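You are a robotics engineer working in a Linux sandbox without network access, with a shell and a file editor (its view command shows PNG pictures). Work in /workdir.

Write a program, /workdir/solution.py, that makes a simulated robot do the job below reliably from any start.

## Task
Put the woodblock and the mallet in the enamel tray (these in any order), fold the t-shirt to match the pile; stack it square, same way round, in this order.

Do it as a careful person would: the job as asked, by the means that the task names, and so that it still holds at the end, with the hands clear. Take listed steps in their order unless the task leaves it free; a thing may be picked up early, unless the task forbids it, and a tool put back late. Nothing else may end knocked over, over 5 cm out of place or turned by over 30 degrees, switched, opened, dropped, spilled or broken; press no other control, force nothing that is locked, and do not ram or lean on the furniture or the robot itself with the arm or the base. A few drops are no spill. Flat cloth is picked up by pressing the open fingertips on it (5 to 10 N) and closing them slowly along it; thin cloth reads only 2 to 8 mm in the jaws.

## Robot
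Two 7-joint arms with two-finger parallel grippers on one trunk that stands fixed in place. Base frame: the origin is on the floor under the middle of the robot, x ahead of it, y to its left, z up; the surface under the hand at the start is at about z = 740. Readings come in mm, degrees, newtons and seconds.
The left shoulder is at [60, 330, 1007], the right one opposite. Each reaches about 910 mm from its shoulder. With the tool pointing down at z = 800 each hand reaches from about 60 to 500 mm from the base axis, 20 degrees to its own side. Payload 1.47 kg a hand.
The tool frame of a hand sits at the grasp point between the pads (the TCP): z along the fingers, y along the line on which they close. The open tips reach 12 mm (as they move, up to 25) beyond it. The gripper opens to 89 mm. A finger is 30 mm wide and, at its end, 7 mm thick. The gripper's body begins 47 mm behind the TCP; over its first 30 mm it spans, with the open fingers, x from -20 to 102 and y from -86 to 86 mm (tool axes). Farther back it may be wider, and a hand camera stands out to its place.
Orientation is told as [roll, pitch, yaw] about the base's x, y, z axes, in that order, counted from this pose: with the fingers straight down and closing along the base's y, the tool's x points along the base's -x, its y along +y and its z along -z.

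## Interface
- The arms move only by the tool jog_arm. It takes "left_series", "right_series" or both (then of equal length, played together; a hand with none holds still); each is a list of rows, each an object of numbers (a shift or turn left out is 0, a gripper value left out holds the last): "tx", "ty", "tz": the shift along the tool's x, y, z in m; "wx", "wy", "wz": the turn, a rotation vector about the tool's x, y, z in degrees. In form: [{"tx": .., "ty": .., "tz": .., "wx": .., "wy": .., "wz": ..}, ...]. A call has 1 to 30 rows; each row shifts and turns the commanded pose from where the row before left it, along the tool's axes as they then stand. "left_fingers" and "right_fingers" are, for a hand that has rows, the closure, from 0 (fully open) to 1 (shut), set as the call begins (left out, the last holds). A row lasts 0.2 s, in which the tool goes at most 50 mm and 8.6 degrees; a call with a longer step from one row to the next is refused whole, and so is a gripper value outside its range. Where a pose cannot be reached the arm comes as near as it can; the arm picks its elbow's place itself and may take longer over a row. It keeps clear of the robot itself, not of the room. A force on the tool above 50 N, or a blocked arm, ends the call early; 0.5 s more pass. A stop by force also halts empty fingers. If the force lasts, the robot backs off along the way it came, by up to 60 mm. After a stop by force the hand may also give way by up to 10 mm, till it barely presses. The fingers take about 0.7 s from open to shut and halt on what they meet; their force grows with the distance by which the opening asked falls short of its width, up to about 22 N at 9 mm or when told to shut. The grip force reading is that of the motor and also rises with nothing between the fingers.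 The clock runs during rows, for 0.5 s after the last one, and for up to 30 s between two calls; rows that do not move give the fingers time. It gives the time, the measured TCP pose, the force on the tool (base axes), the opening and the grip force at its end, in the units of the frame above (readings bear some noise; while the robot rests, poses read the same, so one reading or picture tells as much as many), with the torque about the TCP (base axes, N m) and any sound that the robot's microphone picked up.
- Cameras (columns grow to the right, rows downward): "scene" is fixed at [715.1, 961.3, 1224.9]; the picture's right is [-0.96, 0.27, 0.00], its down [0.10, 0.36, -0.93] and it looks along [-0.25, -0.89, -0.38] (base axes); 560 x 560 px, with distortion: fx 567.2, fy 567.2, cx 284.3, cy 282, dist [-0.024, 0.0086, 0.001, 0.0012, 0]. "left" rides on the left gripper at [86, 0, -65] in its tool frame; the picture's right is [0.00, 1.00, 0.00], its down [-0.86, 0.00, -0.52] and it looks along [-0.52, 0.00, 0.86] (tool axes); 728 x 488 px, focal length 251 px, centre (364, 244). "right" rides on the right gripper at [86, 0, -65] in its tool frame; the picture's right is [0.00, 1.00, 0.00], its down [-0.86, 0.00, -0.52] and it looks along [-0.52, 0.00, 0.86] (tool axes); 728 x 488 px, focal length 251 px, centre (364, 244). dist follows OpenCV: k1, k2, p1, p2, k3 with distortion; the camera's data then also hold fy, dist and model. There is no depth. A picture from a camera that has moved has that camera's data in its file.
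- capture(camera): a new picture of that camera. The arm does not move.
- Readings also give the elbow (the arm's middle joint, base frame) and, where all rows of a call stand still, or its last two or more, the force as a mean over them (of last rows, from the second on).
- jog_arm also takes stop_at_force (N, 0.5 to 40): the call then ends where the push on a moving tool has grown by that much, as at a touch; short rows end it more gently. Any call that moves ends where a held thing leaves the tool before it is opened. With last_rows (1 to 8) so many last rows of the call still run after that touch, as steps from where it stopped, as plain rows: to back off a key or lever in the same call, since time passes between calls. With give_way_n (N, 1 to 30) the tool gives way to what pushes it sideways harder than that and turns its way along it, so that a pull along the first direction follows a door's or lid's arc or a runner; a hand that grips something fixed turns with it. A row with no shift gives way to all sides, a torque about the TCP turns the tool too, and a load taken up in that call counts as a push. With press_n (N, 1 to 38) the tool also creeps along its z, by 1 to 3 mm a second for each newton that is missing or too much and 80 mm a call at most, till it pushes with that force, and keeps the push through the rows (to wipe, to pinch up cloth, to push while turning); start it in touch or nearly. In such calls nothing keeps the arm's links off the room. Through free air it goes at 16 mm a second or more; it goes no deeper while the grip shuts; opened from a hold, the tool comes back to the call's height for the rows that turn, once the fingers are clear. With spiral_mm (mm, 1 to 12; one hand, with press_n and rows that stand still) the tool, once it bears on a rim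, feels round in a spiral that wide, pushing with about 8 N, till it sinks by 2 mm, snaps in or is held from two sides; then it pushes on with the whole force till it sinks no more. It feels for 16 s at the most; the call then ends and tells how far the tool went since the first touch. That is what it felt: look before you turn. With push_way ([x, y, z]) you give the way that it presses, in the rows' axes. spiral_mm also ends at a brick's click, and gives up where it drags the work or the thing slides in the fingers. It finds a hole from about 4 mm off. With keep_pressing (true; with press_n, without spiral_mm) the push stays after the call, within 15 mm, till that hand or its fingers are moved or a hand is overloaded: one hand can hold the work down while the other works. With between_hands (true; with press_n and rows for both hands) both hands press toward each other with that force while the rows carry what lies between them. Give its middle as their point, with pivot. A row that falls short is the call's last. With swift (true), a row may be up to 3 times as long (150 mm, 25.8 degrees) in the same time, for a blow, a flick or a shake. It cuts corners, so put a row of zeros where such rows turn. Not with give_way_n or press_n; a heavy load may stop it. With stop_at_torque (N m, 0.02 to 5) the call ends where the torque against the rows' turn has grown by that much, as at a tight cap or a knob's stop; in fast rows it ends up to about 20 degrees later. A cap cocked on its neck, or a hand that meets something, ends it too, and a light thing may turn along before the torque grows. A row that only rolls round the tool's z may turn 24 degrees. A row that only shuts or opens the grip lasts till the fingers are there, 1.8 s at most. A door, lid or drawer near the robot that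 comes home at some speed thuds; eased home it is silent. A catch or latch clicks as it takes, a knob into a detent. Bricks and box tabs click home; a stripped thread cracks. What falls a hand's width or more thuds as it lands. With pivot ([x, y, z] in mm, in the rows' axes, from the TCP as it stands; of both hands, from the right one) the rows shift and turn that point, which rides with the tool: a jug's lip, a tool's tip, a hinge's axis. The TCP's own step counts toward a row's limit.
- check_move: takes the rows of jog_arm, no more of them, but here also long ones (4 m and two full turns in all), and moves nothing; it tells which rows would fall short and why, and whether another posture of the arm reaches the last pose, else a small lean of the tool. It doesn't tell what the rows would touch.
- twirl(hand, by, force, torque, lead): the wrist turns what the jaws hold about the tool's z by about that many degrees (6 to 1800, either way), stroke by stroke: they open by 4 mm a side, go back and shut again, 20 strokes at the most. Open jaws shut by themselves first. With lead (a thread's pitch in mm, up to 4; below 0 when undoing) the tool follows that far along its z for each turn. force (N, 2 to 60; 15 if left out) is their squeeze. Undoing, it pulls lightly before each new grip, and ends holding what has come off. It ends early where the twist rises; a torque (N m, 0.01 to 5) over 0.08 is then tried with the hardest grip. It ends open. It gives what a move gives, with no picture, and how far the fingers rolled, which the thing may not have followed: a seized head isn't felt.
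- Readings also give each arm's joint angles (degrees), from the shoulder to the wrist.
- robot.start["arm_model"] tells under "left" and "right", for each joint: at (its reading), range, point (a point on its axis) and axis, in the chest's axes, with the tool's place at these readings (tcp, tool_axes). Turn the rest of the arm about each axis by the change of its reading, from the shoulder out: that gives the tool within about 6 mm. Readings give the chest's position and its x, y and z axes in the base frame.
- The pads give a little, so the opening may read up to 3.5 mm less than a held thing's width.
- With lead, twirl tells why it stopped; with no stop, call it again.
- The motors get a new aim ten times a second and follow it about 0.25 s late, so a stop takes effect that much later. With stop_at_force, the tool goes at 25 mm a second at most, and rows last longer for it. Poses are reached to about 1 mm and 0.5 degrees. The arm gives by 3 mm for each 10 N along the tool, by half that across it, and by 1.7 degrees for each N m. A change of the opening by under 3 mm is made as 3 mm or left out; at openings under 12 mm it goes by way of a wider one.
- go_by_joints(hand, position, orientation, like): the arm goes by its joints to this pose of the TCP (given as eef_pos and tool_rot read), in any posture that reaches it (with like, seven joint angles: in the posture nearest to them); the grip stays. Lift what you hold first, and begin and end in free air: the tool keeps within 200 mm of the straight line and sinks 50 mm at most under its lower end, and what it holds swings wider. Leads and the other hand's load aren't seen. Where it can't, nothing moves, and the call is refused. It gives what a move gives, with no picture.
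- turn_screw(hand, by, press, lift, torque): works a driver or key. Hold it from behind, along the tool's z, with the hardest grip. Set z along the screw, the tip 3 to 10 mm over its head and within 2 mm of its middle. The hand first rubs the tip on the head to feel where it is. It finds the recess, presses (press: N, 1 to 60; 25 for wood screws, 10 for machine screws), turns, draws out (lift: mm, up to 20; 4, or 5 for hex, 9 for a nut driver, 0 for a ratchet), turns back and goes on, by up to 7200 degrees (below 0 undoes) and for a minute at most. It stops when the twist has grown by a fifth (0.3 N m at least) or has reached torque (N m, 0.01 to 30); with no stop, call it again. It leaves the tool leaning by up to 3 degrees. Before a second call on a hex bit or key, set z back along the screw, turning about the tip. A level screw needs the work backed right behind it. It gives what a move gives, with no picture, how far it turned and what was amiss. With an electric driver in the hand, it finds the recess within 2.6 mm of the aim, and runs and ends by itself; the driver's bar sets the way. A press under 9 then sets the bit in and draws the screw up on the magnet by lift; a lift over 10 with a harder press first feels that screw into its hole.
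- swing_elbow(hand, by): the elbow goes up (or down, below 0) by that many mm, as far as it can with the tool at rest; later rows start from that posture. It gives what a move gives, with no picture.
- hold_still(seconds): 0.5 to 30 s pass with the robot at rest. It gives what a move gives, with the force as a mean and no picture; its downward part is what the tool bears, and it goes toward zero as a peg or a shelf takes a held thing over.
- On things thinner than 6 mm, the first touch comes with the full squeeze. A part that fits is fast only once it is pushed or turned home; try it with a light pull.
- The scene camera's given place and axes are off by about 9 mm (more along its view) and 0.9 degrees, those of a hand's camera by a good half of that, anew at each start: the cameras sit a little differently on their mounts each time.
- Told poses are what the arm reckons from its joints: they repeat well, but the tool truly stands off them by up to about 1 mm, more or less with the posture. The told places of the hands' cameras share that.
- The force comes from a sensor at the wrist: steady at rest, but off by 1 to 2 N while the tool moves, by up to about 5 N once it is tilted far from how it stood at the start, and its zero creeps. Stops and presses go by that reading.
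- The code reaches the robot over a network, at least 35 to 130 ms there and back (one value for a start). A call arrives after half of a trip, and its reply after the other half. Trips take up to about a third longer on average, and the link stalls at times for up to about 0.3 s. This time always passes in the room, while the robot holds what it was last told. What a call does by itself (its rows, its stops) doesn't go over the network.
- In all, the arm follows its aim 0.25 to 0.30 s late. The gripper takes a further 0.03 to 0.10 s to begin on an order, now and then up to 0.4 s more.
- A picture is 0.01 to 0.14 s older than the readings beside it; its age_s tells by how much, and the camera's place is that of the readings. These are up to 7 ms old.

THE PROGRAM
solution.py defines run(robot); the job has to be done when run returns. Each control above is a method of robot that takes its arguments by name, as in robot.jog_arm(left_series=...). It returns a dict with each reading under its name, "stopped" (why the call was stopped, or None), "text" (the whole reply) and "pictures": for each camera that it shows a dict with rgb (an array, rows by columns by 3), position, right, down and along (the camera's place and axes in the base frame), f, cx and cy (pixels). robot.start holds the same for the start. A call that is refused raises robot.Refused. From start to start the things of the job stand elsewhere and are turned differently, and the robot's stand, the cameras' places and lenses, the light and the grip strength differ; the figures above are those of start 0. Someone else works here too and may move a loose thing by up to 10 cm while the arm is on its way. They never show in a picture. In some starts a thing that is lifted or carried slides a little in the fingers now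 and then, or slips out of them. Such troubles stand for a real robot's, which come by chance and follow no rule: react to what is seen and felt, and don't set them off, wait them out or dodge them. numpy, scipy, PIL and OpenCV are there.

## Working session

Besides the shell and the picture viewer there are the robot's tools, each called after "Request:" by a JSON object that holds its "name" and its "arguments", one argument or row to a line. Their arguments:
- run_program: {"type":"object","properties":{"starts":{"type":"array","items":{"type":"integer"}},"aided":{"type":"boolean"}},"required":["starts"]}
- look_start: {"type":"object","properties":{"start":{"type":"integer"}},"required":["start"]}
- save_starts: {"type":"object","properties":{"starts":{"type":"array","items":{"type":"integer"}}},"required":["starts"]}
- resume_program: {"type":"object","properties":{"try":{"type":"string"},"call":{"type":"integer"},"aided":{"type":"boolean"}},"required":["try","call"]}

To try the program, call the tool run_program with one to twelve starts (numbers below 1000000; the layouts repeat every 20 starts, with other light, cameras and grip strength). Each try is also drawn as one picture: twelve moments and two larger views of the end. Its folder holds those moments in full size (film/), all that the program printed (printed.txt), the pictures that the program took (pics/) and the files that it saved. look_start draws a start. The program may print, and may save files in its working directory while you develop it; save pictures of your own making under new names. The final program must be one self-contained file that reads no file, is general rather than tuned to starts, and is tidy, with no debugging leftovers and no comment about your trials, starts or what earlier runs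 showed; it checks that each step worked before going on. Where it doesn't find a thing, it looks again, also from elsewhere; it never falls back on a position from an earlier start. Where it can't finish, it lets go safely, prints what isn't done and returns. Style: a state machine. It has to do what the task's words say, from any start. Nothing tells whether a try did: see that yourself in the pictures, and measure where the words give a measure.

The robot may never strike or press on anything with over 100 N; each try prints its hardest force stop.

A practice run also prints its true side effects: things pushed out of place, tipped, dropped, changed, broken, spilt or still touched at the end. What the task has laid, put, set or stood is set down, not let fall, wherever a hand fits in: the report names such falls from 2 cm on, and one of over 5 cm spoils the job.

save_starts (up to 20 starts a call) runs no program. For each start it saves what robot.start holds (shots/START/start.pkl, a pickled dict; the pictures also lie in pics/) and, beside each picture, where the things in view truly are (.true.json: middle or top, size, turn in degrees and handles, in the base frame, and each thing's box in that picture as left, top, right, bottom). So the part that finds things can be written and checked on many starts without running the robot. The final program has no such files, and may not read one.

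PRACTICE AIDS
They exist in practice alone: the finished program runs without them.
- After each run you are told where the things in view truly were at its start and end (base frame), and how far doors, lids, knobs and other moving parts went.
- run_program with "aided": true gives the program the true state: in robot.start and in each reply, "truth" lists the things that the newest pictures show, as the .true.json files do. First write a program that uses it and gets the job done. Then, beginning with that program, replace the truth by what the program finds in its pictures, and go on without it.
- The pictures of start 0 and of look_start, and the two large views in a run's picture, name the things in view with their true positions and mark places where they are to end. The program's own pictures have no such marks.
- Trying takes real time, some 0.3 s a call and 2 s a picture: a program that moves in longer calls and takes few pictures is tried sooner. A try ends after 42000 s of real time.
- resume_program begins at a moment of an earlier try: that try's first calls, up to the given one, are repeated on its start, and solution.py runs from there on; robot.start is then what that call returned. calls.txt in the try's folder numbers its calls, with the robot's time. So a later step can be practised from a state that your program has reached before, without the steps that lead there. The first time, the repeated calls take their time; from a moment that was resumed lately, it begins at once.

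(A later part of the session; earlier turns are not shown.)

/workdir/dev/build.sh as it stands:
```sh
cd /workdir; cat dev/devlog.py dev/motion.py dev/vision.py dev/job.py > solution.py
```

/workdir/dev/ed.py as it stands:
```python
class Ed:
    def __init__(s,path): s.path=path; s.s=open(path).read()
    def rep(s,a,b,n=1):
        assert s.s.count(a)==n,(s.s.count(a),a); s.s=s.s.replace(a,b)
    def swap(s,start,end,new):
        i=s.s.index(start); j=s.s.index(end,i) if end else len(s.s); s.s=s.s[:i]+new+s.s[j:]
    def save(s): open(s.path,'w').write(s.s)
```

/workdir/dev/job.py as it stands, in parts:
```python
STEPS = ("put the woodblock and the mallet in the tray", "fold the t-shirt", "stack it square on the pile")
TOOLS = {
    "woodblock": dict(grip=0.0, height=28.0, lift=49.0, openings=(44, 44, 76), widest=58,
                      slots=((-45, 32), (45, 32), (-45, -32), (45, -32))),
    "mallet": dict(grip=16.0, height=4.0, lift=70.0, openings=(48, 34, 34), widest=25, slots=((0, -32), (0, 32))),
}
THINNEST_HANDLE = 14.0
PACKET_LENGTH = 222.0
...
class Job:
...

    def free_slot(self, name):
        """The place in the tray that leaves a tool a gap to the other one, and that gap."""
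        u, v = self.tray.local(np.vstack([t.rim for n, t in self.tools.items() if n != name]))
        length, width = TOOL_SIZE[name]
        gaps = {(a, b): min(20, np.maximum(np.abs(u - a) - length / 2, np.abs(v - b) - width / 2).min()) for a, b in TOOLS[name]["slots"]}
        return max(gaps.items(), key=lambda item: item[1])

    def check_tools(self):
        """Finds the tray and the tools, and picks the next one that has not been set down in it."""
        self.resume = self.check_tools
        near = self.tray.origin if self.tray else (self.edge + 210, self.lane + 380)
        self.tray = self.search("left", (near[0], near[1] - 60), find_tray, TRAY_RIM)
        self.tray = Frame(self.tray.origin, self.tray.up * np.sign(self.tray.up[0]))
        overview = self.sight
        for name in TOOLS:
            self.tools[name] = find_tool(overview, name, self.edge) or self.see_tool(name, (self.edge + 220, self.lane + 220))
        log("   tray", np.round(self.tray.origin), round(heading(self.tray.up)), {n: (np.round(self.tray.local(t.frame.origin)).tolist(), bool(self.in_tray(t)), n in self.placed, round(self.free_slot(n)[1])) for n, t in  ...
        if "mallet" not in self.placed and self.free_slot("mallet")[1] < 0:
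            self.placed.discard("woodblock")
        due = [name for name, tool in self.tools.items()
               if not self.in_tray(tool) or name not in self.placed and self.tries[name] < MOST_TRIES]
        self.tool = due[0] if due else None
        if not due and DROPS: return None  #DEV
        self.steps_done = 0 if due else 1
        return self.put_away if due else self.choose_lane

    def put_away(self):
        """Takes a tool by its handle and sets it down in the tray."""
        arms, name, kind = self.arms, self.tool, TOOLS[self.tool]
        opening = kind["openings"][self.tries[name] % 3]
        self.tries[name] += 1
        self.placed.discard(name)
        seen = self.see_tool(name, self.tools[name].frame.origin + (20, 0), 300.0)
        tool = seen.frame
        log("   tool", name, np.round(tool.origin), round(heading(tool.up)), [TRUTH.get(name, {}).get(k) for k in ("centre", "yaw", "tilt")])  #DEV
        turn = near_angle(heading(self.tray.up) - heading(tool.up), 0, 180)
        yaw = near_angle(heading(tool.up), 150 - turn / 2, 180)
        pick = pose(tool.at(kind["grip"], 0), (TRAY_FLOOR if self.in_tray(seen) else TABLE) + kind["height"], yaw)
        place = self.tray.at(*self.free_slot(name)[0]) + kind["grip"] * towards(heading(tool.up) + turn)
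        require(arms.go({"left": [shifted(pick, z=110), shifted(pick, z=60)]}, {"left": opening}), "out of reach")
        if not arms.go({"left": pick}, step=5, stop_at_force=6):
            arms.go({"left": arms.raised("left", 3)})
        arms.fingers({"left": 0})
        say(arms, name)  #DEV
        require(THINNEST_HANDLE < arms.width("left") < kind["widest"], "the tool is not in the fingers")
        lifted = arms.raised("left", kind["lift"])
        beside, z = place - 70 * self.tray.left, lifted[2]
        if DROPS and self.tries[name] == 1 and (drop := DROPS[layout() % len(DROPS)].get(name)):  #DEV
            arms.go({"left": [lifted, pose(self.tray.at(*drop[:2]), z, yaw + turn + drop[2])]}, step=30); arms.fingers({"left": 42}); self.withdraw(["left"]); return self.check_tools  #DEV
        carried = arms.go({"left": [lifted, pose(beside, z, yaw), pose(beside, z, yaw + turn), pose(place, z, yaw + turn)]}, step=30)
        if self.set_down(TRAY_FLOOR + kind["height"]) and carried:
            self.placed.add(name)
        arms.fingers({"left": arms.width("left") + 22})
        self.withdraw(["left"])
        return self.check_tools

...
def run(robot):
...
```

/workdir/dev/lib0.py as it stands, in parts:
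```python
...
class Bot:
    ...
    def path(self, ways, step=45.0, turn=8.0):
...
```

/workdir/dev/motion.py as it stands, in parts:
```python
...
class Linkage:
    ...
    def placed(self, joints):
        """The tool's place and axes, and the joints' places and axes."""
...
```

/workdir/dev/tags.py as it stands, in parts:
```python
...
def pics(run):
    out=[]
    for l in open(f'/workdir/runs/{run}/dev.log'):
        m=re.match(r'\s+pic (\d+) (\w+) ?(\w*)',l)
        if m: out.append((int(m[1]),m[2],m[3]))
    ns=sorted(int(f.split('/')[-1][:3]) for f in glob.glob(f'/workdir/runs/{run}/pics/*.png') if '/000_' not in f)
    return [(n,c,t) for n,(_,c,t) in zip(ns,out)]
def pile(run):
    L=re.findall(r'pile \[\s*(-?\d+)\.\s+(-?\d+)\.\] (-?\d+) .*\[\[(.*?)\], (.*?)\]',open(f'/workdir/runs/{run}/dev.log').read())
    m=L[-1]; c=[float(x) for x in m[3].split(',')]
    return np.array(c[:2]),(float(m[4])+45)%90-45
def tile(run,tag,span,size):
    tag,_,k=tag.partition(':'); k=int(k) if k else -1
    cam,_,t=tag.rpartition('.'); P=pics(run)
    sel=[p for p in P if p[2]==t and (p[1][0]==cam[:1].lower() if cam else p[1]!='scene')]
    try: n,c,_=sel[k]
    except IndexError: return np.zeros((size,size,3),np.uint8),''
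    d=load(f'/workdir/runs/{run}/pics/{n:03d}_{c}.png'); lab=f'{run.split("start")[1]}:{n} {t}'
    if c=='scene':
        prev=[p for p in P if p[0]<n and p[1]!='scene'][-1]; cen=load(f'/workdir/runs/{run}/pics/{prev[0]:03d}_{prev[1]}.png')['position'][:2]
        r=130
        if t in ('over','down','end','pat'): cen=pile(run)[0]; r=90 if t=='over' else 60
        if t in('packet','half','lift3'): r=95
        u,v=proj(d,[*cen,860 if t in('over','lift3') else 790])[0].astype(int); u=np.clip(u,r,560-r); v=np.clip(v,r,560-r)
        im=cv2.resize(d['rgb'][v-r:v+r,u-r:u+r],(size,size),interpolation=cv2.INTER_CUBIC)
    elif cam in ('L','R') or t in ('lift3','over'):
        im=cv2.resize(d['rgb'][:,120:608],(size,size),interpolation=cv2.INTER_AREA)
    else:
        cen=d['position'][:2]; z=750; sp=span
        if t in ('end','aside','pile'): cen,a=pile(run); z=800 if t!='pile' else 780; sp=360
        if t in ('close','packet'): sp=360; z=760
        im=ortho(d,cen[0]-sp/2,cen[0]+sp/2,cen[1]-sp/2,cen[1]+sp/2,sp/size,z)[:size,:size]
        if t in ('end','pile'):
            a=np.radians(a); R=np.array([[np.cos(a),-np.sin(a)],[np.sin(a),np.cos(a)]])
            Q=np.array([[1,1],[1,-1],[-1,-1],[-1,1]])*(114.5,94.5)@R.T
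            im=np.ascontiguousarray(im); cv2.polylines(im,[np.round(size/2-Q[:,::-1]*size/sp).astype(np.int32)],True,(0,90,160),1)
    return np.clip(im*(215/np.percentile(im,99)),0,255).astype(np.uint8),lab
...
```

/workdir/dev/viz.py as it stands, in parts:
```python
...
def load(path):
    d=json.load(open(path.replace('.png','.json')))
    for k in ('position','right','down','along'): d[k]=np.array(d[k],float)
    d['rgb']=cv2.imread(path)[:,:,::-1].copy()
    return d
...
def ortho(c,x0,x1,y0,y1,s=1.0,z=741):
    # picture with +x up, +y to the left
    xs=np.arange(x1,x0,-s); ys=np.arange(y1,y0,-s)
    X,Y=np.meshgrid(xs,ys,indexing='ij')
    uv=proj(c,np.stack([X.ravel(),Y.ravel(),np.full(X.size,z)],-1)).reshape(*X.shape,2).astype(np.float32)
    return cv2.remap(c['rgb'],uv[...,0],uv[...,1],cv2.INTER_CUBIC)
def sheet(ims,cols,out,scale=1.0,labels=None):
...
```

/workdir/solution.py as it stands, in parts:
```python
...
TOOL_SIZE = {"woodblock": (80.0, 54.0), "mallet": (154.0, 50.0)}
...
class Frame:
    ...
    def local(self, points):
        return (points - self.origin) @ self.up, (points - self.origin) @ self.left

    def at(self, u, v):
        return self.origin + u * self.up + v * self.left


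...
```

Request:
{"name": "run_program", "arguments": {
  "starts": [100,101,102,103,104,105,106,107,108,109,110,111],
  "aided": true
}}

```text
start 100: the program ran to its end; ended at 106 s after 59 calls; force stops 0; side effects: none; picture: runs/012_start100/film.png
truly, at the start (base frame, mm): woodblock middle [381.0, 151.0, 765.0], turned -57.0 degrees; tray top [502.0, 377.0, 744.0], turned -100.0 degrees; mallet middle [620.0, 209.0, 760.0], turned -90.0 degrees; yellow t-shirt middle [538.0, -93.0, 771.0], its own corners (two of the hem, then the upper outer ends) [[615.0, -86.0, 741.0], [543.0, -96.0, 741.0], [487.0, 8.0, 741.0], [592.0, -168.0, 741.0]], the middle of its top edge [453.0, -69.0, 745.0], 21% lying open; folded yellow t-shirt middle [540.0, -437.0, 771.0], turned -81.0 degrees; folded yellow t-shirt middle [552.0, -426.0, 750.0], turned -83.0 degrees
truly, at the end (base frame, mm): woodblock middle [463.0, 406.0, 771.0], turned 24.0 degrees; tray top [502.0, 377.0, 744.0], turned -100.0 degrees; mallet middle [496.0, 347.0, 757.0], turned 81.0 degrees; yellow t-shirt middle [538.0, -93.0, 771.0], its own corners (two of the hem, then the upper outer ends) [[615.0, -86.0, 741.0], [543.0, -96.0, 741.0], [487.0, 8.0, 741.0], [592.0, -168.0, 741.0]], the middle of its top edge [453.0, -69.0, 745.0], 21% lying open; folded yellow t-shirt middle [540.0, -437.0, 771.0], turned -81.0 degrees; folded yellow t-shirt middle [552.0, -426.0, 750.0], turned -83.0 degrees; enamel tray middle [502.0, 377.0, 752.0], turned -100.0 degrees
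not done: put the woodblock and the mallet in the tray; fold the t-shirt; stack it square on the pile

start 101: the program ran to its end; ended at 141 s after 76 calls; force stops 0; side effects: none; picture: runs/012_start101/film.png
truly, at the start (base frame, mm): woodblock middle [318.0, 261.0, 765.0], turned -63.0 degrees; tray top [473.0, 467.0, 744.0], turned -68.0 degrees; mallet middle [529.0, 252.0, 760.0], turned 118.0 degrees; yellow t-shirt middle [488.0, 7.0, 771.0], its own corners (two of the hem, then the upper outer ends) [[565.0, 14.0, 741.0], [493.0, 4.0, 741.0], [437.0, 108.0, 741.0], [542.0, -68.0, 741.0]], the middle of its top edge [403.0, 31.0, 745.0], 21% lying open; folded yellow t-shirt middle [439.0, -394.0, 771.0], turned -97.0 degrees; folded yellow t-shirt middle [449.0, -398.0, 750.0], turned -99.0 degrees
truly, at the end (base frame, mm): woodblock middle [420.0, 481.0, 769.0], turned -67.0 degrees; tray top [474.0, 466.0, 744.0], turned -68.0 degrees; mallet middle [485.0, 438.0, 757.0], turned -69.0 degrees; yellow t-shirt middle [488.0, 7.0, 771.0], its own corners (two of the hem, then the upper outer ends) [[565.0, 14.0, 741.0], [493.0, 4.0, 741.0], [437.0, 108.0, 741.0], [542.0, -68.0, 741.0]], the middle of its top edge [403.0, 31.0, 745.0], 21% lying open; folded yellow t-shirt middle [439.0, -394.0, 771.0], turned -97.0 degrees; folded yellow t-shirt middle [449.0, -398.0, 750.0], turned -99.0 degrees; enamel tray middle [474.0, 466.0, 752.0], turned -68.0 degrees; washing tub middle [798.0, -335.0, 782.0], turned -90.0 degrees
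not done: put the woodblock and the mallet in the tray; fold the t-shirt; stack it square on the pile

start 102: the program ran to its end; ended at 108 s after 60 calls; force stops 0; side effects: none; picture: runs/012_start102/film.png
truly, at the start (base frame, mm): woodblock middle [330.0, 213.0, 765.0], turned 137.0 degrees; tray top [445.0, 386.0, 744.0], turned -93.0 degrees; mallet middle [609.0, 206.0, 760.0], turned 58.0 degrees; yellow t-shirt middle [488.0, -43.0, 771.0], its own corners (two of the hem, then the upper outer ends) [[565.0, -36.0, 741.0], [493.0, -46.0, 741.0], [437.0, 58.0, 741.0], [542.0, -118.0, 741.0]], the middle of its top edge [403.0, -19.0, 745.0], 21% lying open; folded yellow t-shirt middle [428.0, -379.0, 771.0], turned -79.0 degrees; folded yellow t-shirt middle [438.0, -367.0, 750.0], turned -82.0 degrees; enamel tray middle [445.0, 386.0, 752.0], turned -93.0 degrees
truly, at the end (base frame, mm): woodblock middle [403.0, 423.0, 769.0], turned 86.0 degrees; tray top [445.0, 386.0, 744.0], turned -93.0 degrees; mallet middle [443.0, 356.0, 764.0], turned 86.0 degrees; yellow t-shirt middle [488.0, -43.0, 771.0], its own corners (two of the hem, then the upper outer ends) [[565.0, -36.0, 741.0], [493.0, -46.0, 741.0], [437.0, 58.0, 741.0], [542.0, -118.0, 741.0]], the middle of its top edge [403.0, -19.0, 745.0], 21% lying open; folded yellow t-shirt middle [428.0, -379.0, 771.0], turned -79.0 degrees; folded yellow t-shirt middle [438.0, -367.0, 750.0], turned -82.0 degrees; enamel tray middle [445.0, 386.0, 752.0], turned -93.0 degrees; washing tub middle [753.0, -348.0, 782.0], turned -89.0 degrees
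put_away: the tool is not in the fingers
not done: put the woodblock and the mallet in the tray; fold the t-shirt; stack it square on the pile

start 103: the program ran to its end; ended at 134 s after 72 calls; force stops 0; side effects: none; picture: runs/012_start103/film.png
truly, at the start (base frame, mm): woodblock middle [322.0, 293.0, 765.0], turned 92.0 degrees; tray top [477.0, 525.0, 744.0], turned -90.0 degrees; mallet middle [475.0, 303.0, 760.0], turned 133.0 degrees; yellow t-shirt middle [488.0, 57.0, 771.0], its own corners (two of the hem, then the upper outer ends) [[565.0, 64.0, 741.0], [493.0, 54.0, 741.0], [437.0, 158.0, 741.0], [542.0, -18.0, 741.0]], the middle of its top edge [403.0, 81.0, 745.0], 21% lying open; folded yellow t-shirt middle [463.0, -288.0, 771.0], turned -80.0 degrees; folded yellow t-shirt middle [474.0, -276.0, 750.0], turned -83.0 degrees; enamel tray middle [477.0, 525.0, 752.0], turned -90.0 degrees
truly, at the end (base frame, mm): woodblock middle [431.0, 560.0, 769.0], turned 90.0 degrees; tray top [477.0, 525.0, 744.0], turned -90.0 degrees; mallet middle [476.0, 496.0, 764.0], turned 89.0 degrees; yellow t-shirt middle [488.0, 57.0, 771.0], its own corners (two of the hem, then the upper outer ends) [[565.0, 64.0, 741.0], [493.0, 54.0, 741.0], [437.0, 158.0, 741.0], [542.0, -18.0, 741.0]], the middle of its top edge [403.0, 81.0, 745.0], 21% lying open; folded yellow t-shirt middle [463.0, -288.0, 771.0], turned -80.0 degrees; folded yellow t-shirt middle [474.0, -276.0, 750.0], turned -83.0 degrees; enamel tray middle [477.0, 525.0, 752.0], turned -90.0 degrees; washing tub middle [791.0, -254.0, 782.0], turned -115.0 degrees
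not done: put the woodblock and the mallet in the tray; fold the t-shirt; stack it square on the pile

start 104: the program ran to its end; ended at 109 s after 59 calls; force stops 0; side effects: none; picture: runs/012_start104/film.png
truly, at the start (base frame, mm): woodblock middle [441.0, 156.0, 765.0], turned -122.0 degrees; tray top [479.0, 340.0, 744.0], turned -73.0 degrees; mallet middle [636.0, 159.0, 760.0], turned 67.0 degrees; yellow t-shirt middle [542.0, -67.0, 771.0], its own corners (two of the hem, then the upper outer ends) [[465.0, -74.0, 741.0], [537.0, -64.0, 741.0], [593.0, -168.0, 741.0], [488.0, 9.0, 741.0]], the middle of its top edge [627.0, -91.0, 745.0], 20% lying open; enamel tray middle [479.0, 340.0, 752.0], turned -73.0 degrees; folded yellow t-shirt middle [489.0, -463.0, 771.0], turned -94.0 degrees; folded yellow t-shirt middle [499.0, -463.0, 750.0], turned -96.0 degrees
truly, at the end (base frame, mm): woodblock middle [426.0, 377.0, 773.0], turned -74.0 degrees; tray top [479.0, 341.0, 744.0], turned -73.0 degrees; mallet middle [488.0, 313.0, 764.0], turned -72.0 degrees; yellow t-shirt middle [542.0, -67.0, 771.0], its own corners (two of the hem, then the upper outer ends) [[465.0, -74.0, 741.0], [537.0, -64.0, 741.0], [593.0, -168.0, 741.0], [488.0, 9.0, 741.0]], the middle of its top edge [627.0, -91.0, 745.0], 20% lying open; folded yellow t-shirt middle [489.0, -463.0, 771.0], turned -94.0 degrees; folded yellow t-shirt middle [499.0, -463.0, 750.0], turned -96.0 degrees; enamel tray middle [479.0, 341.0, 752.0], turned -73.0 degrees; washing tub middle [807.0, -396.0, 782.0], turned -81.0 degrees
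not done: put the woodblock and the mallet in the tray; fold the t-shirt; stack it square on the pile

start 105: the program ran to its end; ended at 126 s after 69 calls; force stops 0; side effects: mallet was let fall 4 cm into its place; picture: runs/012_start105/film.png
truly, at the start (base frame, mm): woodblock middle [327.0, 236.0, 765.0], turned -157.0 degrees; tray top [365.0, 470.0, 744.0], turned -101.0 degrees; mallet middle [525.0, 239.0, 760.0], turned 74.0 degrees; yellow t-shirt middle [442.0, 33.0, 771.0], its own corners (two of the hem, then the upper outer ends) [[365.0, 26.0, 741.0], [437.0, 36.0, 741.0], [493.0, -68.0, 741.0], [388.0, 109.0, 741.0]], the middle of its top edge [527.0, 9.0, 745.0], 20% lying open; folded yellow t-shirt middle [364.0, -358.0, 771.0], turned -87.0 degrees; folded yellow t-shirt middle [375.0, -352.0, 750.0], turned -90.0 degrees; washing tub middle [674.0, -334.0, 782.0], turned -93.0 degrees; enamel tray middle [365.0, 470.0, 752.0], turned -101.0 degrees
truly, at the end (base frame, mm): woodblock middle [326.0, 513.0, 769.0], turned -98.0 degrees; tray top [365.0, 470.0, 744.0], turned -101.0 degrees; mallet middle [361.0, 437.0, 764.0], turned 78.0 degrees; yellow t-shirt middle [442.0, 33.0, 771.0], its own corners (two of the hem, then the upper outer ends) [[365.0, 26.0, 741.0], [437.0, 36.0, 741.0], [493.0, -68.0, 741.0], [388.0, 109.0, 741.0]], the middle of its top edge [527.0, 9.0, 745.0], 20% lying open; folded yellow t-shirt middle [364.0, -358.0, 771.0], turned -87.0 degrees; folded yellow t-shirt middle [375.0, -352.0, 750.0], turned -90.0 degrees; washing tub middle [674.0, -334.0, 782.0], turned -93.0 degrees; enamel tray middle [365.0, 470.0, 752.0], turned -101.0 degrees
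not done: put the woodblock and the mallet in the tray; fold the t-shirt; stack it square on the pile

start 106: the program ran to its end; ended at 133 s after 86 calls; force stops 0; side effects: ts mallet was dropped, not set down; mallet was let fall 7 cm into its place; picture: runs/012_start106/film.png
truly, at the start (base frame, mm): woodblock middle [327.0, 285.0, 765.0], turned -99.0 degrees; tray top [376.0, 508.0, 744.0], turned -83.0 degrees; mallet middle [545.0, 320.0, 760.0], turned -128.0 degrees; yellow t-shirt middle [438.0, 57.0, 771.0], its own corners (two of the hem, then the upper outer ends) [[515.0, 64.0, 741.0], [443.0, 54.0, 741.0], [387.0, 158.0, 741.0], [492.0, -18.0, 741.0]], the middle of its top edge [353.0, 81.0, 745.0], 21% lying open; folded yellow t-shirt middle [400.0, -361.0, 771.0], turned -91.0 degrees; folded yellow t-shirt middle [410.0, -359.0, 750.0], turned -93.0 degrees; enamel tray middle [376.0, 508.0, 752.0], turned -83.0 degrees
truly, at the end (base frame, mm): woodblock middle [321.0, 538.0, 769.0], turned -79.0 degrees; tray top [376.0, 507.0, 744.0], turned -83.0 degrees; mallet middle [345.0, 494.0, 757.0], turned 113.0 degrees; yellow t-shirt middle [438.0, 57.0, 771.0], its own corners (two of the hem, then the upper outer ends) [[515.0, 64.0, 741.0], [443.0, 54.0, 741.0], [387.0, 158.0, 741.0], [492.0, -18.0, 741.0]], the middle of its top edge [353.0, 81.0, 745.0], 21% lying open; folded yellow t-shirt middle [400.0, -361.0, 771.0], turned -91.0 degrees; folded yellow t-shirt middle [410.0, -359.0, 750.0], turned -93.0 degrees; enamel tray middle [376.0, 507.0, 752.0], turned -83.0 degrees; washing tub middle [750.0, -315.0, 782.0], turned -74.0 degrees
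put_away: the tool is not in the fingers
put_away: the tool is not in the fingers
put_away: the tool is not in the fingers
not done: put the woodblock and the mallet in the tray; fold the t-shirt; stack it square on the pile

start 107: the program ran to its end; ended at 88 s after 47 calls; force stops 0; side effects: none; picture: runs/012_start107/film.png
truly, at the start (base frame, mm): woodblock middle [339.0, 265.0, 765.0], turned -19.0 degrees; tray top [425.0, 469.0, 744.0], turned -107.0 degrees; mallet middle [466.0, 239.0, 760.0], turned 30.0 degrees; yellow t-shirt middle [438.0, 7.0, 771.0], its own corners (two of the hem, then the upper outer ends) [[515.0, 14.0, 741.0], [443.0, 4.0, 741.0], [387.0, 108.0, 741.0], [492.0, -68.0, 741.0]], the middle of its top edge [353.0, 31.0, 745.0], 21% lying open; folded yellow t-shirt middle [456.0, -321.0, 771.0], turned -89.0 degrees; folded yellow t-shirt middle [466.0, -318.0, 750.0], turned -92.0 degrees; enamel tray middle [425.0, 469.0, 752.0], turned -107.0 degrees
truly, at the end (base frame, mm): woodblock middle [388.0, 517.0, 769.0], turned -106.0 degrees; tray top [425.0, 469.0, 744.0], turned -107.0 degrees; mallet middle [416.0, 443.0, 757.0], turned -105.0 degrees; yellow t-shirt middle [438.0, 7.0, 771.0], its own corners (two of the hem, then the upper outer ends) [[515.0, 14.0, 741.0], [443.0, 4.0, 741.0], [387.0, 108.0, 741.0], [492.0, -68.0, 741.0]], the middle of its top edge [353.0, 31.0, 745.0], 21% lying open; folded yellow t-shirt middle [456.0, -321.0, 771.0], turned -89.0 degrees; folded yellow t-shirt middle [466.0, -318.0, 750.0], turned -92.0 degrees; enamel tray middle [425.0, 469.0, 752.0], turned -107.0 degrees; washing tub middle [741.0, -299.0, 782.0], turned -94.0 degrees
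not done: put the woodblock and the mallet in the tray; fold the t-shirt; stack it square on the pile

start 108: the program ran to its end; ended at 108 s after 61 calls; force stops 0; side effects: none; picture: runs/012_start108/film.png
truly, at the start (base frame, mm): woodblock middle [301.0, 141.0, 765.0], turned 91.0 degrees; tray top [420.0, 337.0, 744.0], turned -92.0 degrees; mallet middle [512.0, 154.0, 760.0], turned 127.0 degrees; yellow t-shirt middle [442.0, -67.0, 771.0], its own corners (two of the hem, then the upper outer ends) [[365.0, -74.0, 741.0], [437.0, -64.0, 741.0], [493.0, -168.0, 741.0], [388.0, 9.0, 741.0]], the middle of its top edge [527.0, -91.0, 745.0], 20% lying open; folded yellow t-shirt middle [393.0, -419.0, 771.0], turned -84.0 degrees; folded yellow t-shirt middle [405.0, -411.0, 750.0], turned -87.0 degrees; enamel tray middle [420.0, 337.0, 752.0], turned -92.0 degrees
truly, at the end (base frame, mm): woodblock middle [377.0, 367.0, 771.0], turned 175.0 degrees; tray top [420.0, 337.0, 744.0], turned -92.0 degrees; mallet middle [417.0, 307.0, 757.0], turned -92.0 degrees; yellow t-shirt middle [442.0, -67.0, 771.0], its own corners (two of the hem, then the upper outer ends) [[365.0, -74.0, 741.0], [437.0, -64.0, 741.0], [493.0, -168.0, 741.0], [388.0, 9.0, 741.0]], the middle of its top edge [527.0, -91.0, 745.0], 20% lying open; folded yellow t-shirt middle [393.0, -419.0, 771.0], turned -84.0 degrees; folded yellow t-shirt middle [405.0, -411.0, 750.0], turned -87.0 degrees; enamel tray middle [420.0, 337.0, 752.0], turned -92.0 degrees; washing tub middle [722.0, -396.0, 782.0], turned -70.0 degrees
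not done: put the woodblock and the mallet in the tray; fold the t-shirt; stack it square on the pile

start 109: the program ran to its end; ended at 111 s after 59 calls; force stops 0; side effects: none; picture: runs/012_start109/film.png
truly, at the start (base frame, mm): woodblock middle [404.0, 242.0, 765.0], turned -31.0 degrees; tray top [482.0, 417.0, 744.0], turned -104.0 degrees; mallet middle [573.0, 207.0, 760.0], turned -58.0 degrees; yellow t-shirt middle [538.0, -43.0, 771.0], its own corners (two of the hem, then the upper outer ends) [[615.0, -36.0, 741.0], [543.0, -46.0, 741.0], [487.0, 58.0, 741.0], [592.0, -118.0, 741.0]], the middle of its top edge [453.0, -19.0, 745.0], 21% lying open; folded yellow t-shirt middle [470.0, -435.0, 771.0], turned -89.0 degrees; folded yellow t-shirt middle [480.0, -431.0, 750.0], turned -91.0 degrees
truly, at the end (base frame, mm): woodblock middle [444.0, 460.0, 769.0], turned -104.0 degrees; tray top [482.0, 417.0, 744.0], turned -104.0 degrees; mallet middle [471.0, 387.0, 764.0], turned -103.0 degrees; yellow t-shirt middle [538.0, -43.0, 771.0], its own corners (two of the hem, then the upper outer ends) [[615.0, -36.0, 741.0], [543.0, -46.0, 741.0], [487.0, 58.0, 741.0], [592.0, -118.0, 741.0]], the middle of its top edge [453.0, -19.0, 745.0], 21% lying open; folded yellow t-shirt middle [470.0, -435.0, 771.0], turned -89.0 degrees; folded yellow t-shirt middle [480.0, -431.0, 750.0], turned -91.0 degrees; enamel tray middle [482.0, 417.0, 752.0], turned -104.0 degrees
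not done: put the woodblock and the mallet in the tray; fold the t-shirt; stack it square on the pile

start 110: the program ran to its end; ended at 121 s after 74 calls; force stops 0; side effects: ts mallet was dropped, not set down; mallet was let fall 7 cm into its place; picture: runs/012_start110/film.png
truly, at the start (base frame, mm): woodblock middle [347.0, 340.0, 765.0], turned 14.0 degrees; tray top [415.0, 513.0, 744.0], turned -96.0 degrees; mallet middle [578.0, 265.0, 760.0], turned -46.0 degrees; yellow t-shirt middle [492.0, 83.0, 771.0], its own corners (two of the hem, then the upper outer ends) [[415.0, 76.0, 741.0], [487.0, 86.0, 741.0], [543.0, -18.0, 741.0], [438.0, 159.0, 741.0]], the middle of its top edge [577.0, 59.0, 745.0], 20% lying open; folded yellow t-shirt middle [438.0, -318.0, 771.0], turned -69.0 degrees; enamel tray middle [415.0, 513.0, 752.0], turned -96.0 degrees; folded yellow t-shirt middle [447.0, -309.0, 750.0], turned -72.0 degrees
truly, at the end (base frame, mm): woodblock middle [371.0, 557.0, 769.0], turned 88.0 degrees; tray top [415.0, 513.0, 744.0], turned -96.0 degrees; mallet middle [387.0, 502.0, 764.0], turned -73.0 degrees; yellow t-shirt middle [492.0, 83.0, 771.0], its own corners (two of the hem, then the upper outer ends) [[415.0, 76.0, 741.0], [487.0, 86.0, 741.0], [543.0, -18.0, 741.0], [438.0, 159.0, 741.0]], the middle of its top edge [577.0, 59.0, 745.0], 20% lying open; folded yellow t-shirt middle [438.0, -318.0, 771.0], turned -69.0 degrees; folded yellow t-shirt middle [447.0, -309.0, 750.0], turned -72.0 degrees; enamel tray middle [415.0, 513.0, 752.0], turned -96.0 degrees; washing tub middle [792.0, -270.0, 782.0], turned -80.0 degrees
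put_away: the tool is not in the fingers
put_away: the tool is not in the fingers
put_away: the tool is not in the fingers
not done: put the woodblock and the mallet in the tray; fold the t-shirt; stack it square on the pile

start 111: the program ran to its end; ended at 110 s after 60 calls; force stops 0; side effects: none; picture: runs/012_start111/film.png
truly, at the start (base frame, mm): woodblock middle [283.0, 291.0, 765.0], turned 140.0 degrees; tray top [459.0, 484.0, 744.0], turned -93.0 degrees; mallet middle [419.0, 262.0, 760.0], turned -37.0 degrees; yellow t-shirt middle [438.0, 57.0, 771.0], its own corners (two of the hem, then the upper outer ends) [[515.0, 64.0, 741.0], [443.0, 54.0, 741.0], [387.0, 158.0, 741.0], [492.0, -18.0, 741.0]], the middle of its top edge [353.0, 81.0, 745.0], 21% lying open; folded yellow t-shirt middle [397.0, -268.0, 771.0], turned -92.0 degrees; folded yellow t-shirt middle [407.0, -267.0, 750.0], turned -95.0 degrees; enamel tray middle [459.0, 484.0, 752.0], turned -93.0 degrees; washing tub middle [706.0, -275.0, 782.0], turned -100.0 degrees
truly, at the end (base frame, mm): woodblock middle [418.0, 522.0, 769.0], turned 86.0 degrees; tray top [459.0, 484.0, 744.0], turned -94.0 degrees; mallet middle [450.0, 460.0, 764.0], turned 177.0 degrees; yellow t-shirt middle [438.0, 57.0, 771.0], its own corners (two of the hem, then the upper outer ends) [[515.0, 64.0, 741.0], [443.0, 54.0, 741.0], [387.0, 158.0, 741.0], [492.0, -18.0, 741.0]], the middle of its top edge [353.0, 81.0, 745.0], 21% lying open; folded yellow t-shirt middle [397.0, -268.0, 771.0], turned -92.0 degrees; folded yellow t-shirt middle [407.0, -267.0, 750.0], turned -95.0 degrees; washing tub middle [706.0, -275.0, 782.0], turned -100.0 degrees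; enamel tray middle [459.0, 484.0, 752.0], turned -94.0 degrees
not done: put the woodblock and the mallet in the tray; fold the t-shirt; stack it square on the pile
```

```bash
cd /workdir; for s in 105 106 110 111; do echo "--- $s"; grep -v "like\|pic \|==\|mishap \|MISHAP" runs/012_start$s/dev.log | tail -n +3 | sed 's/ r:\[.*//; s/ e\[.*//; s/stopped in row.*//; s/np.float64//g' | cut -c1-150 | tail -n +8; done; cat > dev/tl2.py <<'E'
"""tl2.py ROUND starts k,k..: tray-centred overview pictures (k-th check_tools picture)"""
import sys; sys.path.insert(0,'/workdir/dev')
from tags import *
T=[];L=[]
for s in sys.argv[2].split(','):
    r=f'{sys.argv[1]}_start{s}'; P=[p for p in pics(r) if p[1]=='left' and p[2]=='check_tools']
    x,y=map(float,re.findall(r'tray \[\s*(\d+)\.\s+(\d+)\.',open(f'/workdir/runs/{r}/dev.log').read())[0])
    for k in map(int,sys.argv[3].split(',')):
        if k>=len(P): T.append(np.zeros((200,200,3),np.uint8)); L.append(''); continue
        d=load(f'/workdir/runs/{r}/pics/{P[k][0]:03d}_left.png')
        im=ortho(d,x-150,x+150,y-180,y+120,1.5,760)[:200,:200]; T.append(np.clip(im*(235/np.percentile(im,99)),0,255).astype(np.uint8)); L.append(f'{s}:{k}')
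sheet(T,int(sys.argv[4]),'/tmp/seq.png',labels=L)
E
python3 dev/tl2.py 012 100,102,104,105,106,108,110,111 1,2,3,4,5,-1 6
```

```text
--- 105
   STOP left [326 511 765 168   0   0] [326 510 772 168   0   0] 
[  161| 59.4] set       l:[326,510,772,168,0,0] F[0,0,1] w20.0
   tray [363. 470.] -12 {'woodblock': ([-47.0, 35.0], True, True, 20), 'mallet': ([203.0, -191.0], False, False, 8)}
   tool mallet [524. 237.] 164 [[525.0, 239.0, 760.0], 74.0, 0]
[  210| 75.5] mallet    l:[509,242,744,163,0,0] F[0,0,0] w20.0
   tray [363. 470.] -12 {'woodblock': ([-47.0, 34.0], True, True, 3), 'mallet': ([32.0, -0.0], True, False, 7)}
   tool mallet [395. 463.] -160 [[396.0, 465.0, 764.0], 110.0, 0]
[  269| 93.8] mallet    l:[380,458,748,200,0,0] F[0,0,0] w20.0
   STOP left [341 442 818 168   0   0] [352 416 818 200   0   0] 
   tray [363. 470.] -12 {'woodblock': ([-45.0, 36.0], True, True, 16), 'mallet': ([87.0, 38.0], False, False, 8)}
   tool mallet [454. 487.] -156 [[453.0, 488.0, 774.0], 114.0, 11]
[  323|111.5] mallet    l:[440,481,744,204,0,0] F[-1,0,0] w20.0
   STOP left [341 442 741 168   0   0] [341 441 744 168   0   0] 
[  347|120.9] set       l:[341,441,744,168,0,0] F[0,0,0] w20.0
   tray [363. 470.] -12 {'woodblock': ([-47.0, 33.0], True, True, 20), 'mallet': ([3.0, -34.0], True, True, 5)}
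--- 106
[  139| 50.3] woodblock l:[356,455,789,152,0,0] F[0,2,15] w19.9
   STOP left [326 533 765 188   0   0] [326 534 768 188   0   0] 
[  167| 57.2] set       l:[326,534,768,188,0,0] F[0,0,0] w19.9
   tray [375. 508.] 6 {'woodblock': ([-52.0, 34.0], True, True, 20), 'mallet': ([148.0, -202.0], False, False, 7)}
   tool mallet [546. 320.] -38 [[545.0, 320.0, 760.0], -128.0, 0]
[  218| 74.9] mallet    l:[559,310,744,142,0,0] F[0,0,0] w19.9
   tray [374. 510.] 8 {'woodblock': ([-51.0, 34.0], True, True, 0), 'mallet': ([-31.0, -10.0], True, False, 7)}
   tool mallet [345. 495.] 25 [[345.0, 494.0, 757.0], 113.0, 173]
   STOP left [359 502 748 205   0   0] [360 502 785 205   0   0] 
[  280| 93.5] mallet    l:[360,502,789,205,0,0] F[0,0,0] w0.0
   tray [373. 508.] 6 {'woodblock': ([-50.0, 35.0], True, True, -1), 'mallet': ([-30.0, -9.0], True, False, 8)}
   tool mallet [345. 495.] 25 [[345.0, 494.0, 757.0], 113.0, 173]
   STOP left [359 502 748 205   0   0] [360 502 785 205   0   0] 
[  322|110.1] mallet    l:[360,502,788,205,0,0] F[0,0,0] w0.0
   tray [375. 508.] 6 {'woodblock': ([-52.0, 35.0], True, True, -1), 'mallet': ([-32.0, -9.0], True, False, 9)}
   tool mallet [344. 494.] 25 [[345.0, 494.0, 757.0], 113.0, 173]
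   STOP left [359 501 748 205   0   0] [359 502 783 205   0   0] 
[  361|126.7] mallet    l:[359,501,787,205,0,0] F[0,0,0] w0.0
   tray [373. 508.] 6 {'woodblock': ([-49.0, 35.0], True, True, -3), 'mallet': ([-30.0, -10.0], True, False, 9)}
--- 110
[  169| 56.7] mallet    l:[590,273,744,222,0,0] F[0,0,0] w20.4
   tray [413. 514.] -8 {'woodblock': ([-49.0, 35.0], True, True, 1), 'mallet': ([-26.0, -13.0], True, False, 9)}
   tool mallet [385. 503.] 18 [[385.0, 504.0, 764.0], -73.0, 0]
   STOP left [400 508 748 198   0   0] [401 508 767 198   0   0] 
[  233| 77.8] mallet    l:[401,509,771,198,0,0] F[0,0,2] w0.0
   tray [413. 514.] -8 {'woodblock': ([-48.0, 36.0], True, True, -1), 'mallet': ([-26.0, -14.0], True, False, 11)}
   tool mallet [385. 502.] 17 [[386.0, 504.0, 764.0], -73.0, 0]
   STOP left [400 507 748 197   0   0] [401 507 768 197   0   0] 
[  288| 95.1] mallet    l:[401,507,772,197,0,0] F[1,0,2] w0.0
   tray [413. 514.] -8 {'woodblock': ([-48.0, 37.0], True, True, -1), 'mallet': ([-26.0, -14.0], True, False, 11)}
   tool mallet [385. 501.] 17 [[386.0, 504.0, 764.0], -73.0, 0]
   STOP left [401 506 748 197   0   0] [400 506 765 197   0   0] 
[  342|113.5] mallet    l:[401,507,771,197,0,0] F[0,-1,5] w0.0
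   tray [413. 514.] -8 {'woodblock': ([-48.0, 36.0], True, True, 1), 'mallet': ([-25.0, -15.0], True, False, 11)}
--- 111
[  159| 56.3] set       l:[416,522,772,176,0,0] F[0,0,0] w20.0
   tray [457. 488.] -2 {'woodblock': ([-40.0, 36.0], True, True, 20), 'mallet': ([-30.0, -224.0], False, False, 12)}
   tool mallet [419. 263.] 52 [[419.0, 262.0, 760.0], -37.0, 0]
[  212| 73.6] mallet    l:[429,276,744,232,0,0] F[0,0,0] w20.0
   tray [458. 487.] -4 {'woodblock': ([-40.0, 34.0], True, True, 4), 'mallet': ([-9.0, -50.0], False, False, 9)}
   tool mallet [444. 438.] 56 [[443.0, 439.0, 774.0], 60.0, 90]
[  281| 95.5] mallet    l:[453,451,744,236,0,0] F[0,0,1] w20.0
   STOP left [472 454 741 176   0   0] [472 455 744 176   0   0] 
[  315|104.4] set       l:[472,455,744,176,0,0] F[0,0,0] w20.0
   tray [458. 487.] -4 {'woodblock': ([-42.0, 34.0], True, True, 20), 'mallet': ([-6.0, -30.0], True, True, 9)}
```

View /tmp/seq.png

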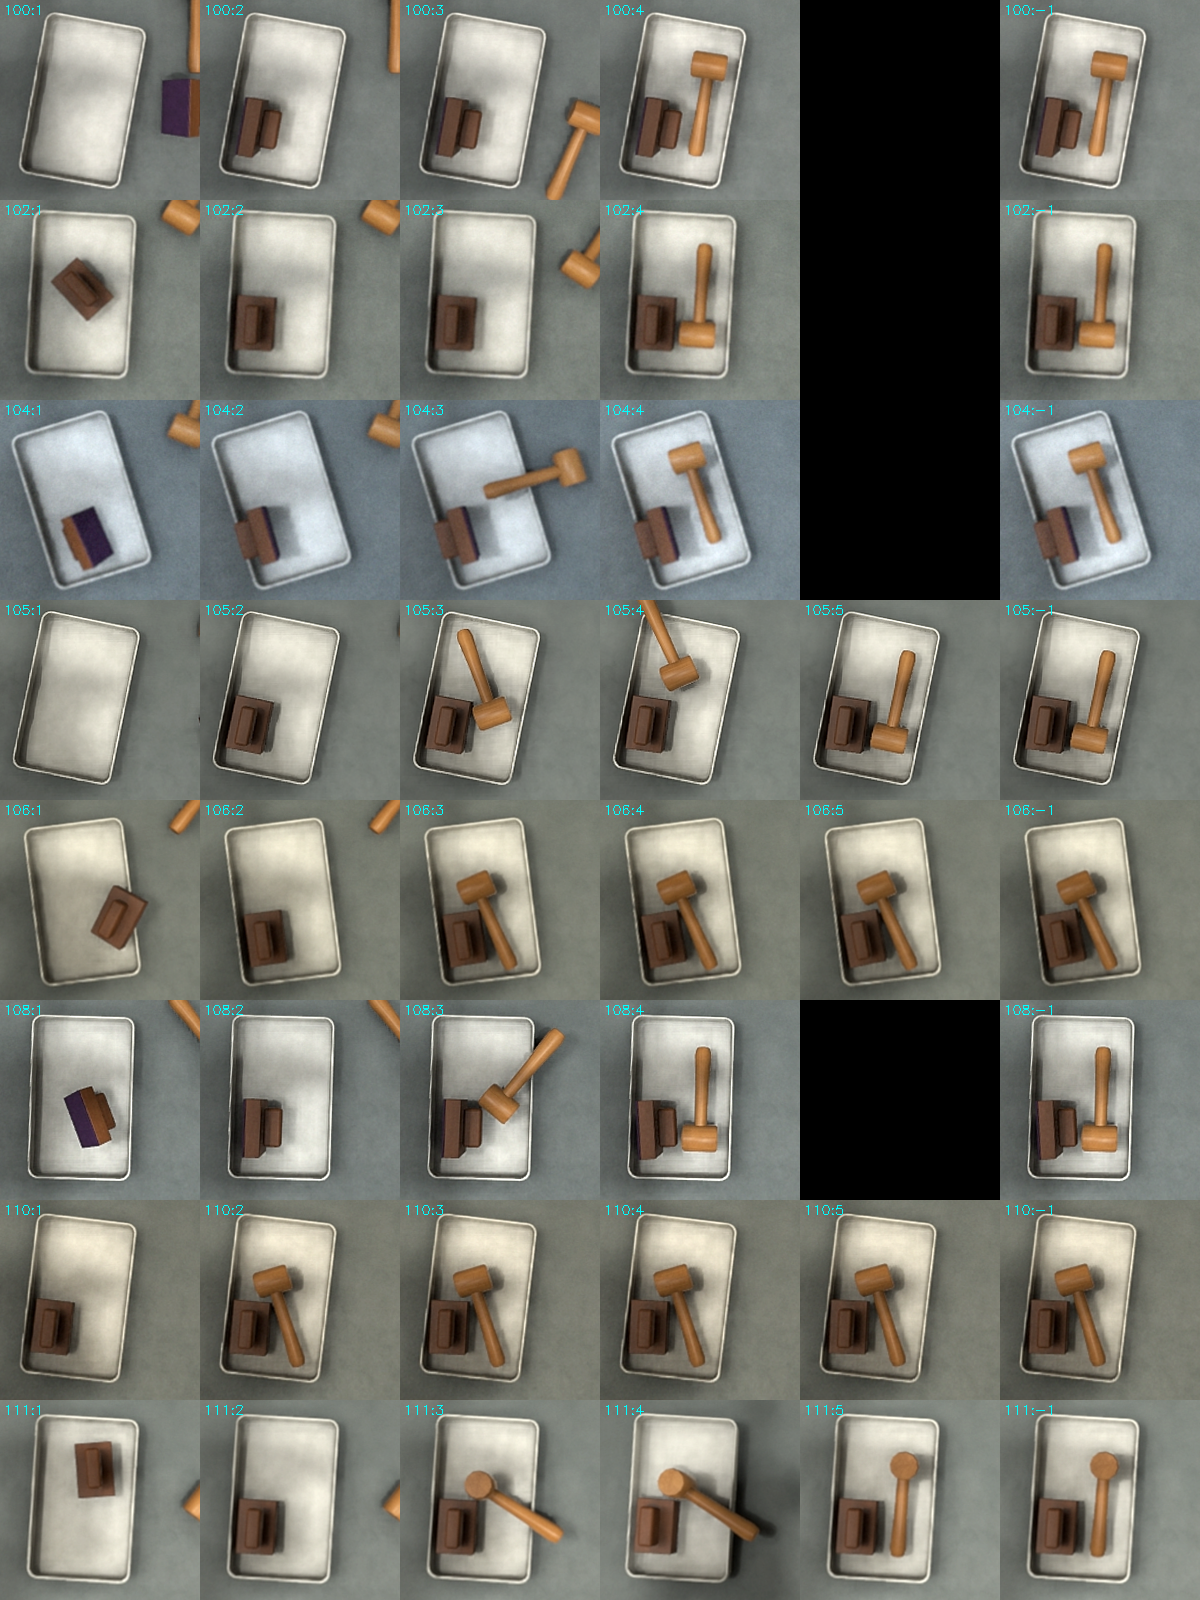

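```bash
cd /workdir; cat > /tmp/e.py <<'E'
import sys; sys.path.insert(0,'/workdir/dev')
from ed import Ed
e=Ed('/workdir/dev/job.py')
e.swap('TOOLS = {','THINNEST','''TOOLS = {
    "mallet": dict(grip=16.0, height=4.0, lift=68.0, openings=(48, 34, 34), widest=25, slots=((0, 32), (0, -32))),
    "woodblock": dict(grip=0.0, height=28.0, lift=47.0, openings=(44, 44, 76), widest=58,
                      slots=((-45, -32), (45, -32), (-45, 32), (45, 32))),
}
''')
e.rep('''        if "mallet" not in self.placed and self.free_slot("mallet")[1] < 0:
            self.placed.discard("woodblock")
''','')
e.swap('    def free_slot','    def check_tools','''    def free_slot(self, name):
        """The place in the tray that leaves a tool room beside the other one."""
        u, v = self.tray.local(np.vstack([t.rim for n, t in self.tools.items() if n != name]))
        length, width = TOOL_SIZE[name]

        def gap(slot):
            return min(20, np.maximum(np.abs(u - slot[0]) - length / 2, np.abs(v - slot[1]) - width / 2).min())

        return self.tray.at(*max(TOOLS[name]["slots"], key=gap))

''')
e.rep(', round(self.free_slot(n)[1]))',')')
e.rep('self.tray.at(*self.free_slot(name)[0])','self.free_slot(name)')
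e.save()
t=Ed('/workdir/dev/tags.py')
t.swap('def pile(run):','def tile','''def pile(run):
    import json
    n=int(run.split('start')[1])%20
    for f in sorted(glob.glob(f'/workdir/shots/{n}/pics/*.true.json')):
        for t in json.load(open(f))['things']:
            if t['name'].startswith('folded') and t['centre'][2]>765: return np.array(t['centre'][:2]),(t['yaw']+45)%90-45
    for g in glob.glob('/workdir/runs/01[01]_start*'):
        if int(g.split('start')[1])%20==n:
            m=re.findall(r'pile \\[.*\\[\\[(.*?)\\], (.*?)\\]',open(g+'/dev.log').read())
            if m: return np.array([float(x) for x in m[-1][0].split(',')][:2]),(float(m[-1][1])+45)%90-45
''')
t.save()
E
python3 /tmp/e.py; sh dev/build.sh; python3 -c "
import sys; sys.path.insert(0,'dev')
from tags import pile
print([ (n,pile(f'x_start{n}') is not None) for n in range(20) if pile(f'x_start{n}') is None], pile('x_start15'))
"; head -c 900 runs/012_start105/calls.txt; echo; grep -n "left the tool" runs/01[0-2]_*/dev.log | cut -c1-80; (python3 dev/mock3.py 3 & python3 dev/mock3.py 11 & python3 dev/mock3.py 12 & python3 dev/mock3.py 14 & wait) 2>&1 | cut -c1-200 | tail -30
```

```text
[] (array([ 426., -361.]), 23.0)
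1 0.9 s jog_arm
2 3.6 s go_by_joints
3 5.9 s go_by_joints
4 6.0 s capture
5 6.0 s capture
6 10.8 s go_by_joints
7 15.1 s go_by_joints
8 15.1 s capture
9 15.2 s capture
10 17.4 s go_by_joints
11 19.4 s go_by_joints
12 19.5 s capture
13 25.0 s go_by_joints
14 25.0 s capture
15 28.1 s jog_arm
16 31.1 s jog_arm
17 32.3 s jog_arm
18 33.6 s jog_arm
19 34.8 s jog_arm
20 36.0 s jog_arm
21 38.1 s go_by_joints
22 39.3 s jog_arm
23 39.3 s capture
24 44.3 s go_by_joints
25 44.4 s capture
26 47.4 s jog_arm
27 50.4 s jog_arm
28 51.6 s jog_arm
29 56.2 s jog_arm
30 59.4 s jog_arm
31 60.4 s jog_arm
32 61.8 s jog_arm
33 63.4 s go_by_joints
34 64.6 s jog_arm
35 64.6 s capture
36 69.3 s go_by_joints
37 69.4 s capture
38 71.3 s jog_arm
39 74.3 s jog_arm
40 75.5 s jog_arm
41 78.4 s jog_arm
42 79.4 s jog_arm
43 80.6 s jog_arm
44 82.0 s go_by_joints
45 83.2 s jog_arm
46 83.3 s capture
47 87.7 s go_by_joints
48 
runs/010_start60/dev.log:130:   STOP left [470   6 920 242   0   0] [470   7 862
runs/010_start61/dev.log:122:   STOP left [445  83 920 242   0   0] [445  83 850
runs/010_start65/dev.log:37:   STOP left [343 442 786 168   0   0] [463 275 786 
runs/010_start67/dev.log:123:   STOP left [445  76 920 243   0   0] [445  76 862
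runs/010_start72/dev.log:122:   STOP left [445 123 920 243   0   0] [445 123 861
runs/010_start77/dev.log:132:   STOP left [445  91 920 244   0   0] [446  91 862
runs/011_start62/dev.log:126:   STOP left [445  43 920 245   0   0] [446  43 851
runs/011_start70/dev.log:15:   STOP left [372 551 809 174   0   0] [365 481 809 
runs/011_start70/dev.log:158:   STOP left [430 539 786 174   0   0] [440 448 786
runs/011_start70/dev.log:205:   STOP left [431 543 786 174   0   0] [455 406 786
runs/011_start71/dev.log:123:   STOP left [445 118 920 244   0   0] [444 119 861
runs/011_start73/dev.log:28:   STOP left [493 245 786 258   0   0] [478 381 786 
runs/011_start76/dev.log:122:   STOP left [445 107 920 245   0   0] [446 107 851
runs/011_start79/dev.log:123:   STOP left [445  95 920 243   0   0] [445  94 863
runs/011_start86/dev.log:123:   STOP left [445  89 920 243   0   0] [445  90 849
runs/011_start89/dev.log:137:   STOP left [472  51 920 244   0   0] [471  52 849
runs/012_start103/dev.log:43:   STOP left [474 428 814 180   0   0] [465 322 813
runs/012_start105/dev.log:15:   STOP left [375 381 817 188   0   0] [334 258 817
runs/012_start105/dev.log:39:   STOP left [341 442 818 168   0   0] [352 416 818
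runs/012_start106/dev.log:22:   STOP left [353 455 780 152   0   0] [352 453 781
runs/012_start109/dev.log:23:   STOP left [445 460 831 166   0   0] [428 392 832
done
3 robot time 287 calls 137 pics 40 cpu 26
     stack wall 24 (7, [512, -355, 814])
done
12 robot time 286 calls 137 pics 40 cpu 30
done
14 robot time 286 calls 137 pics 40 cpu 31
done
11 robot time 284 calls 137 pics 40 cpu 33
```

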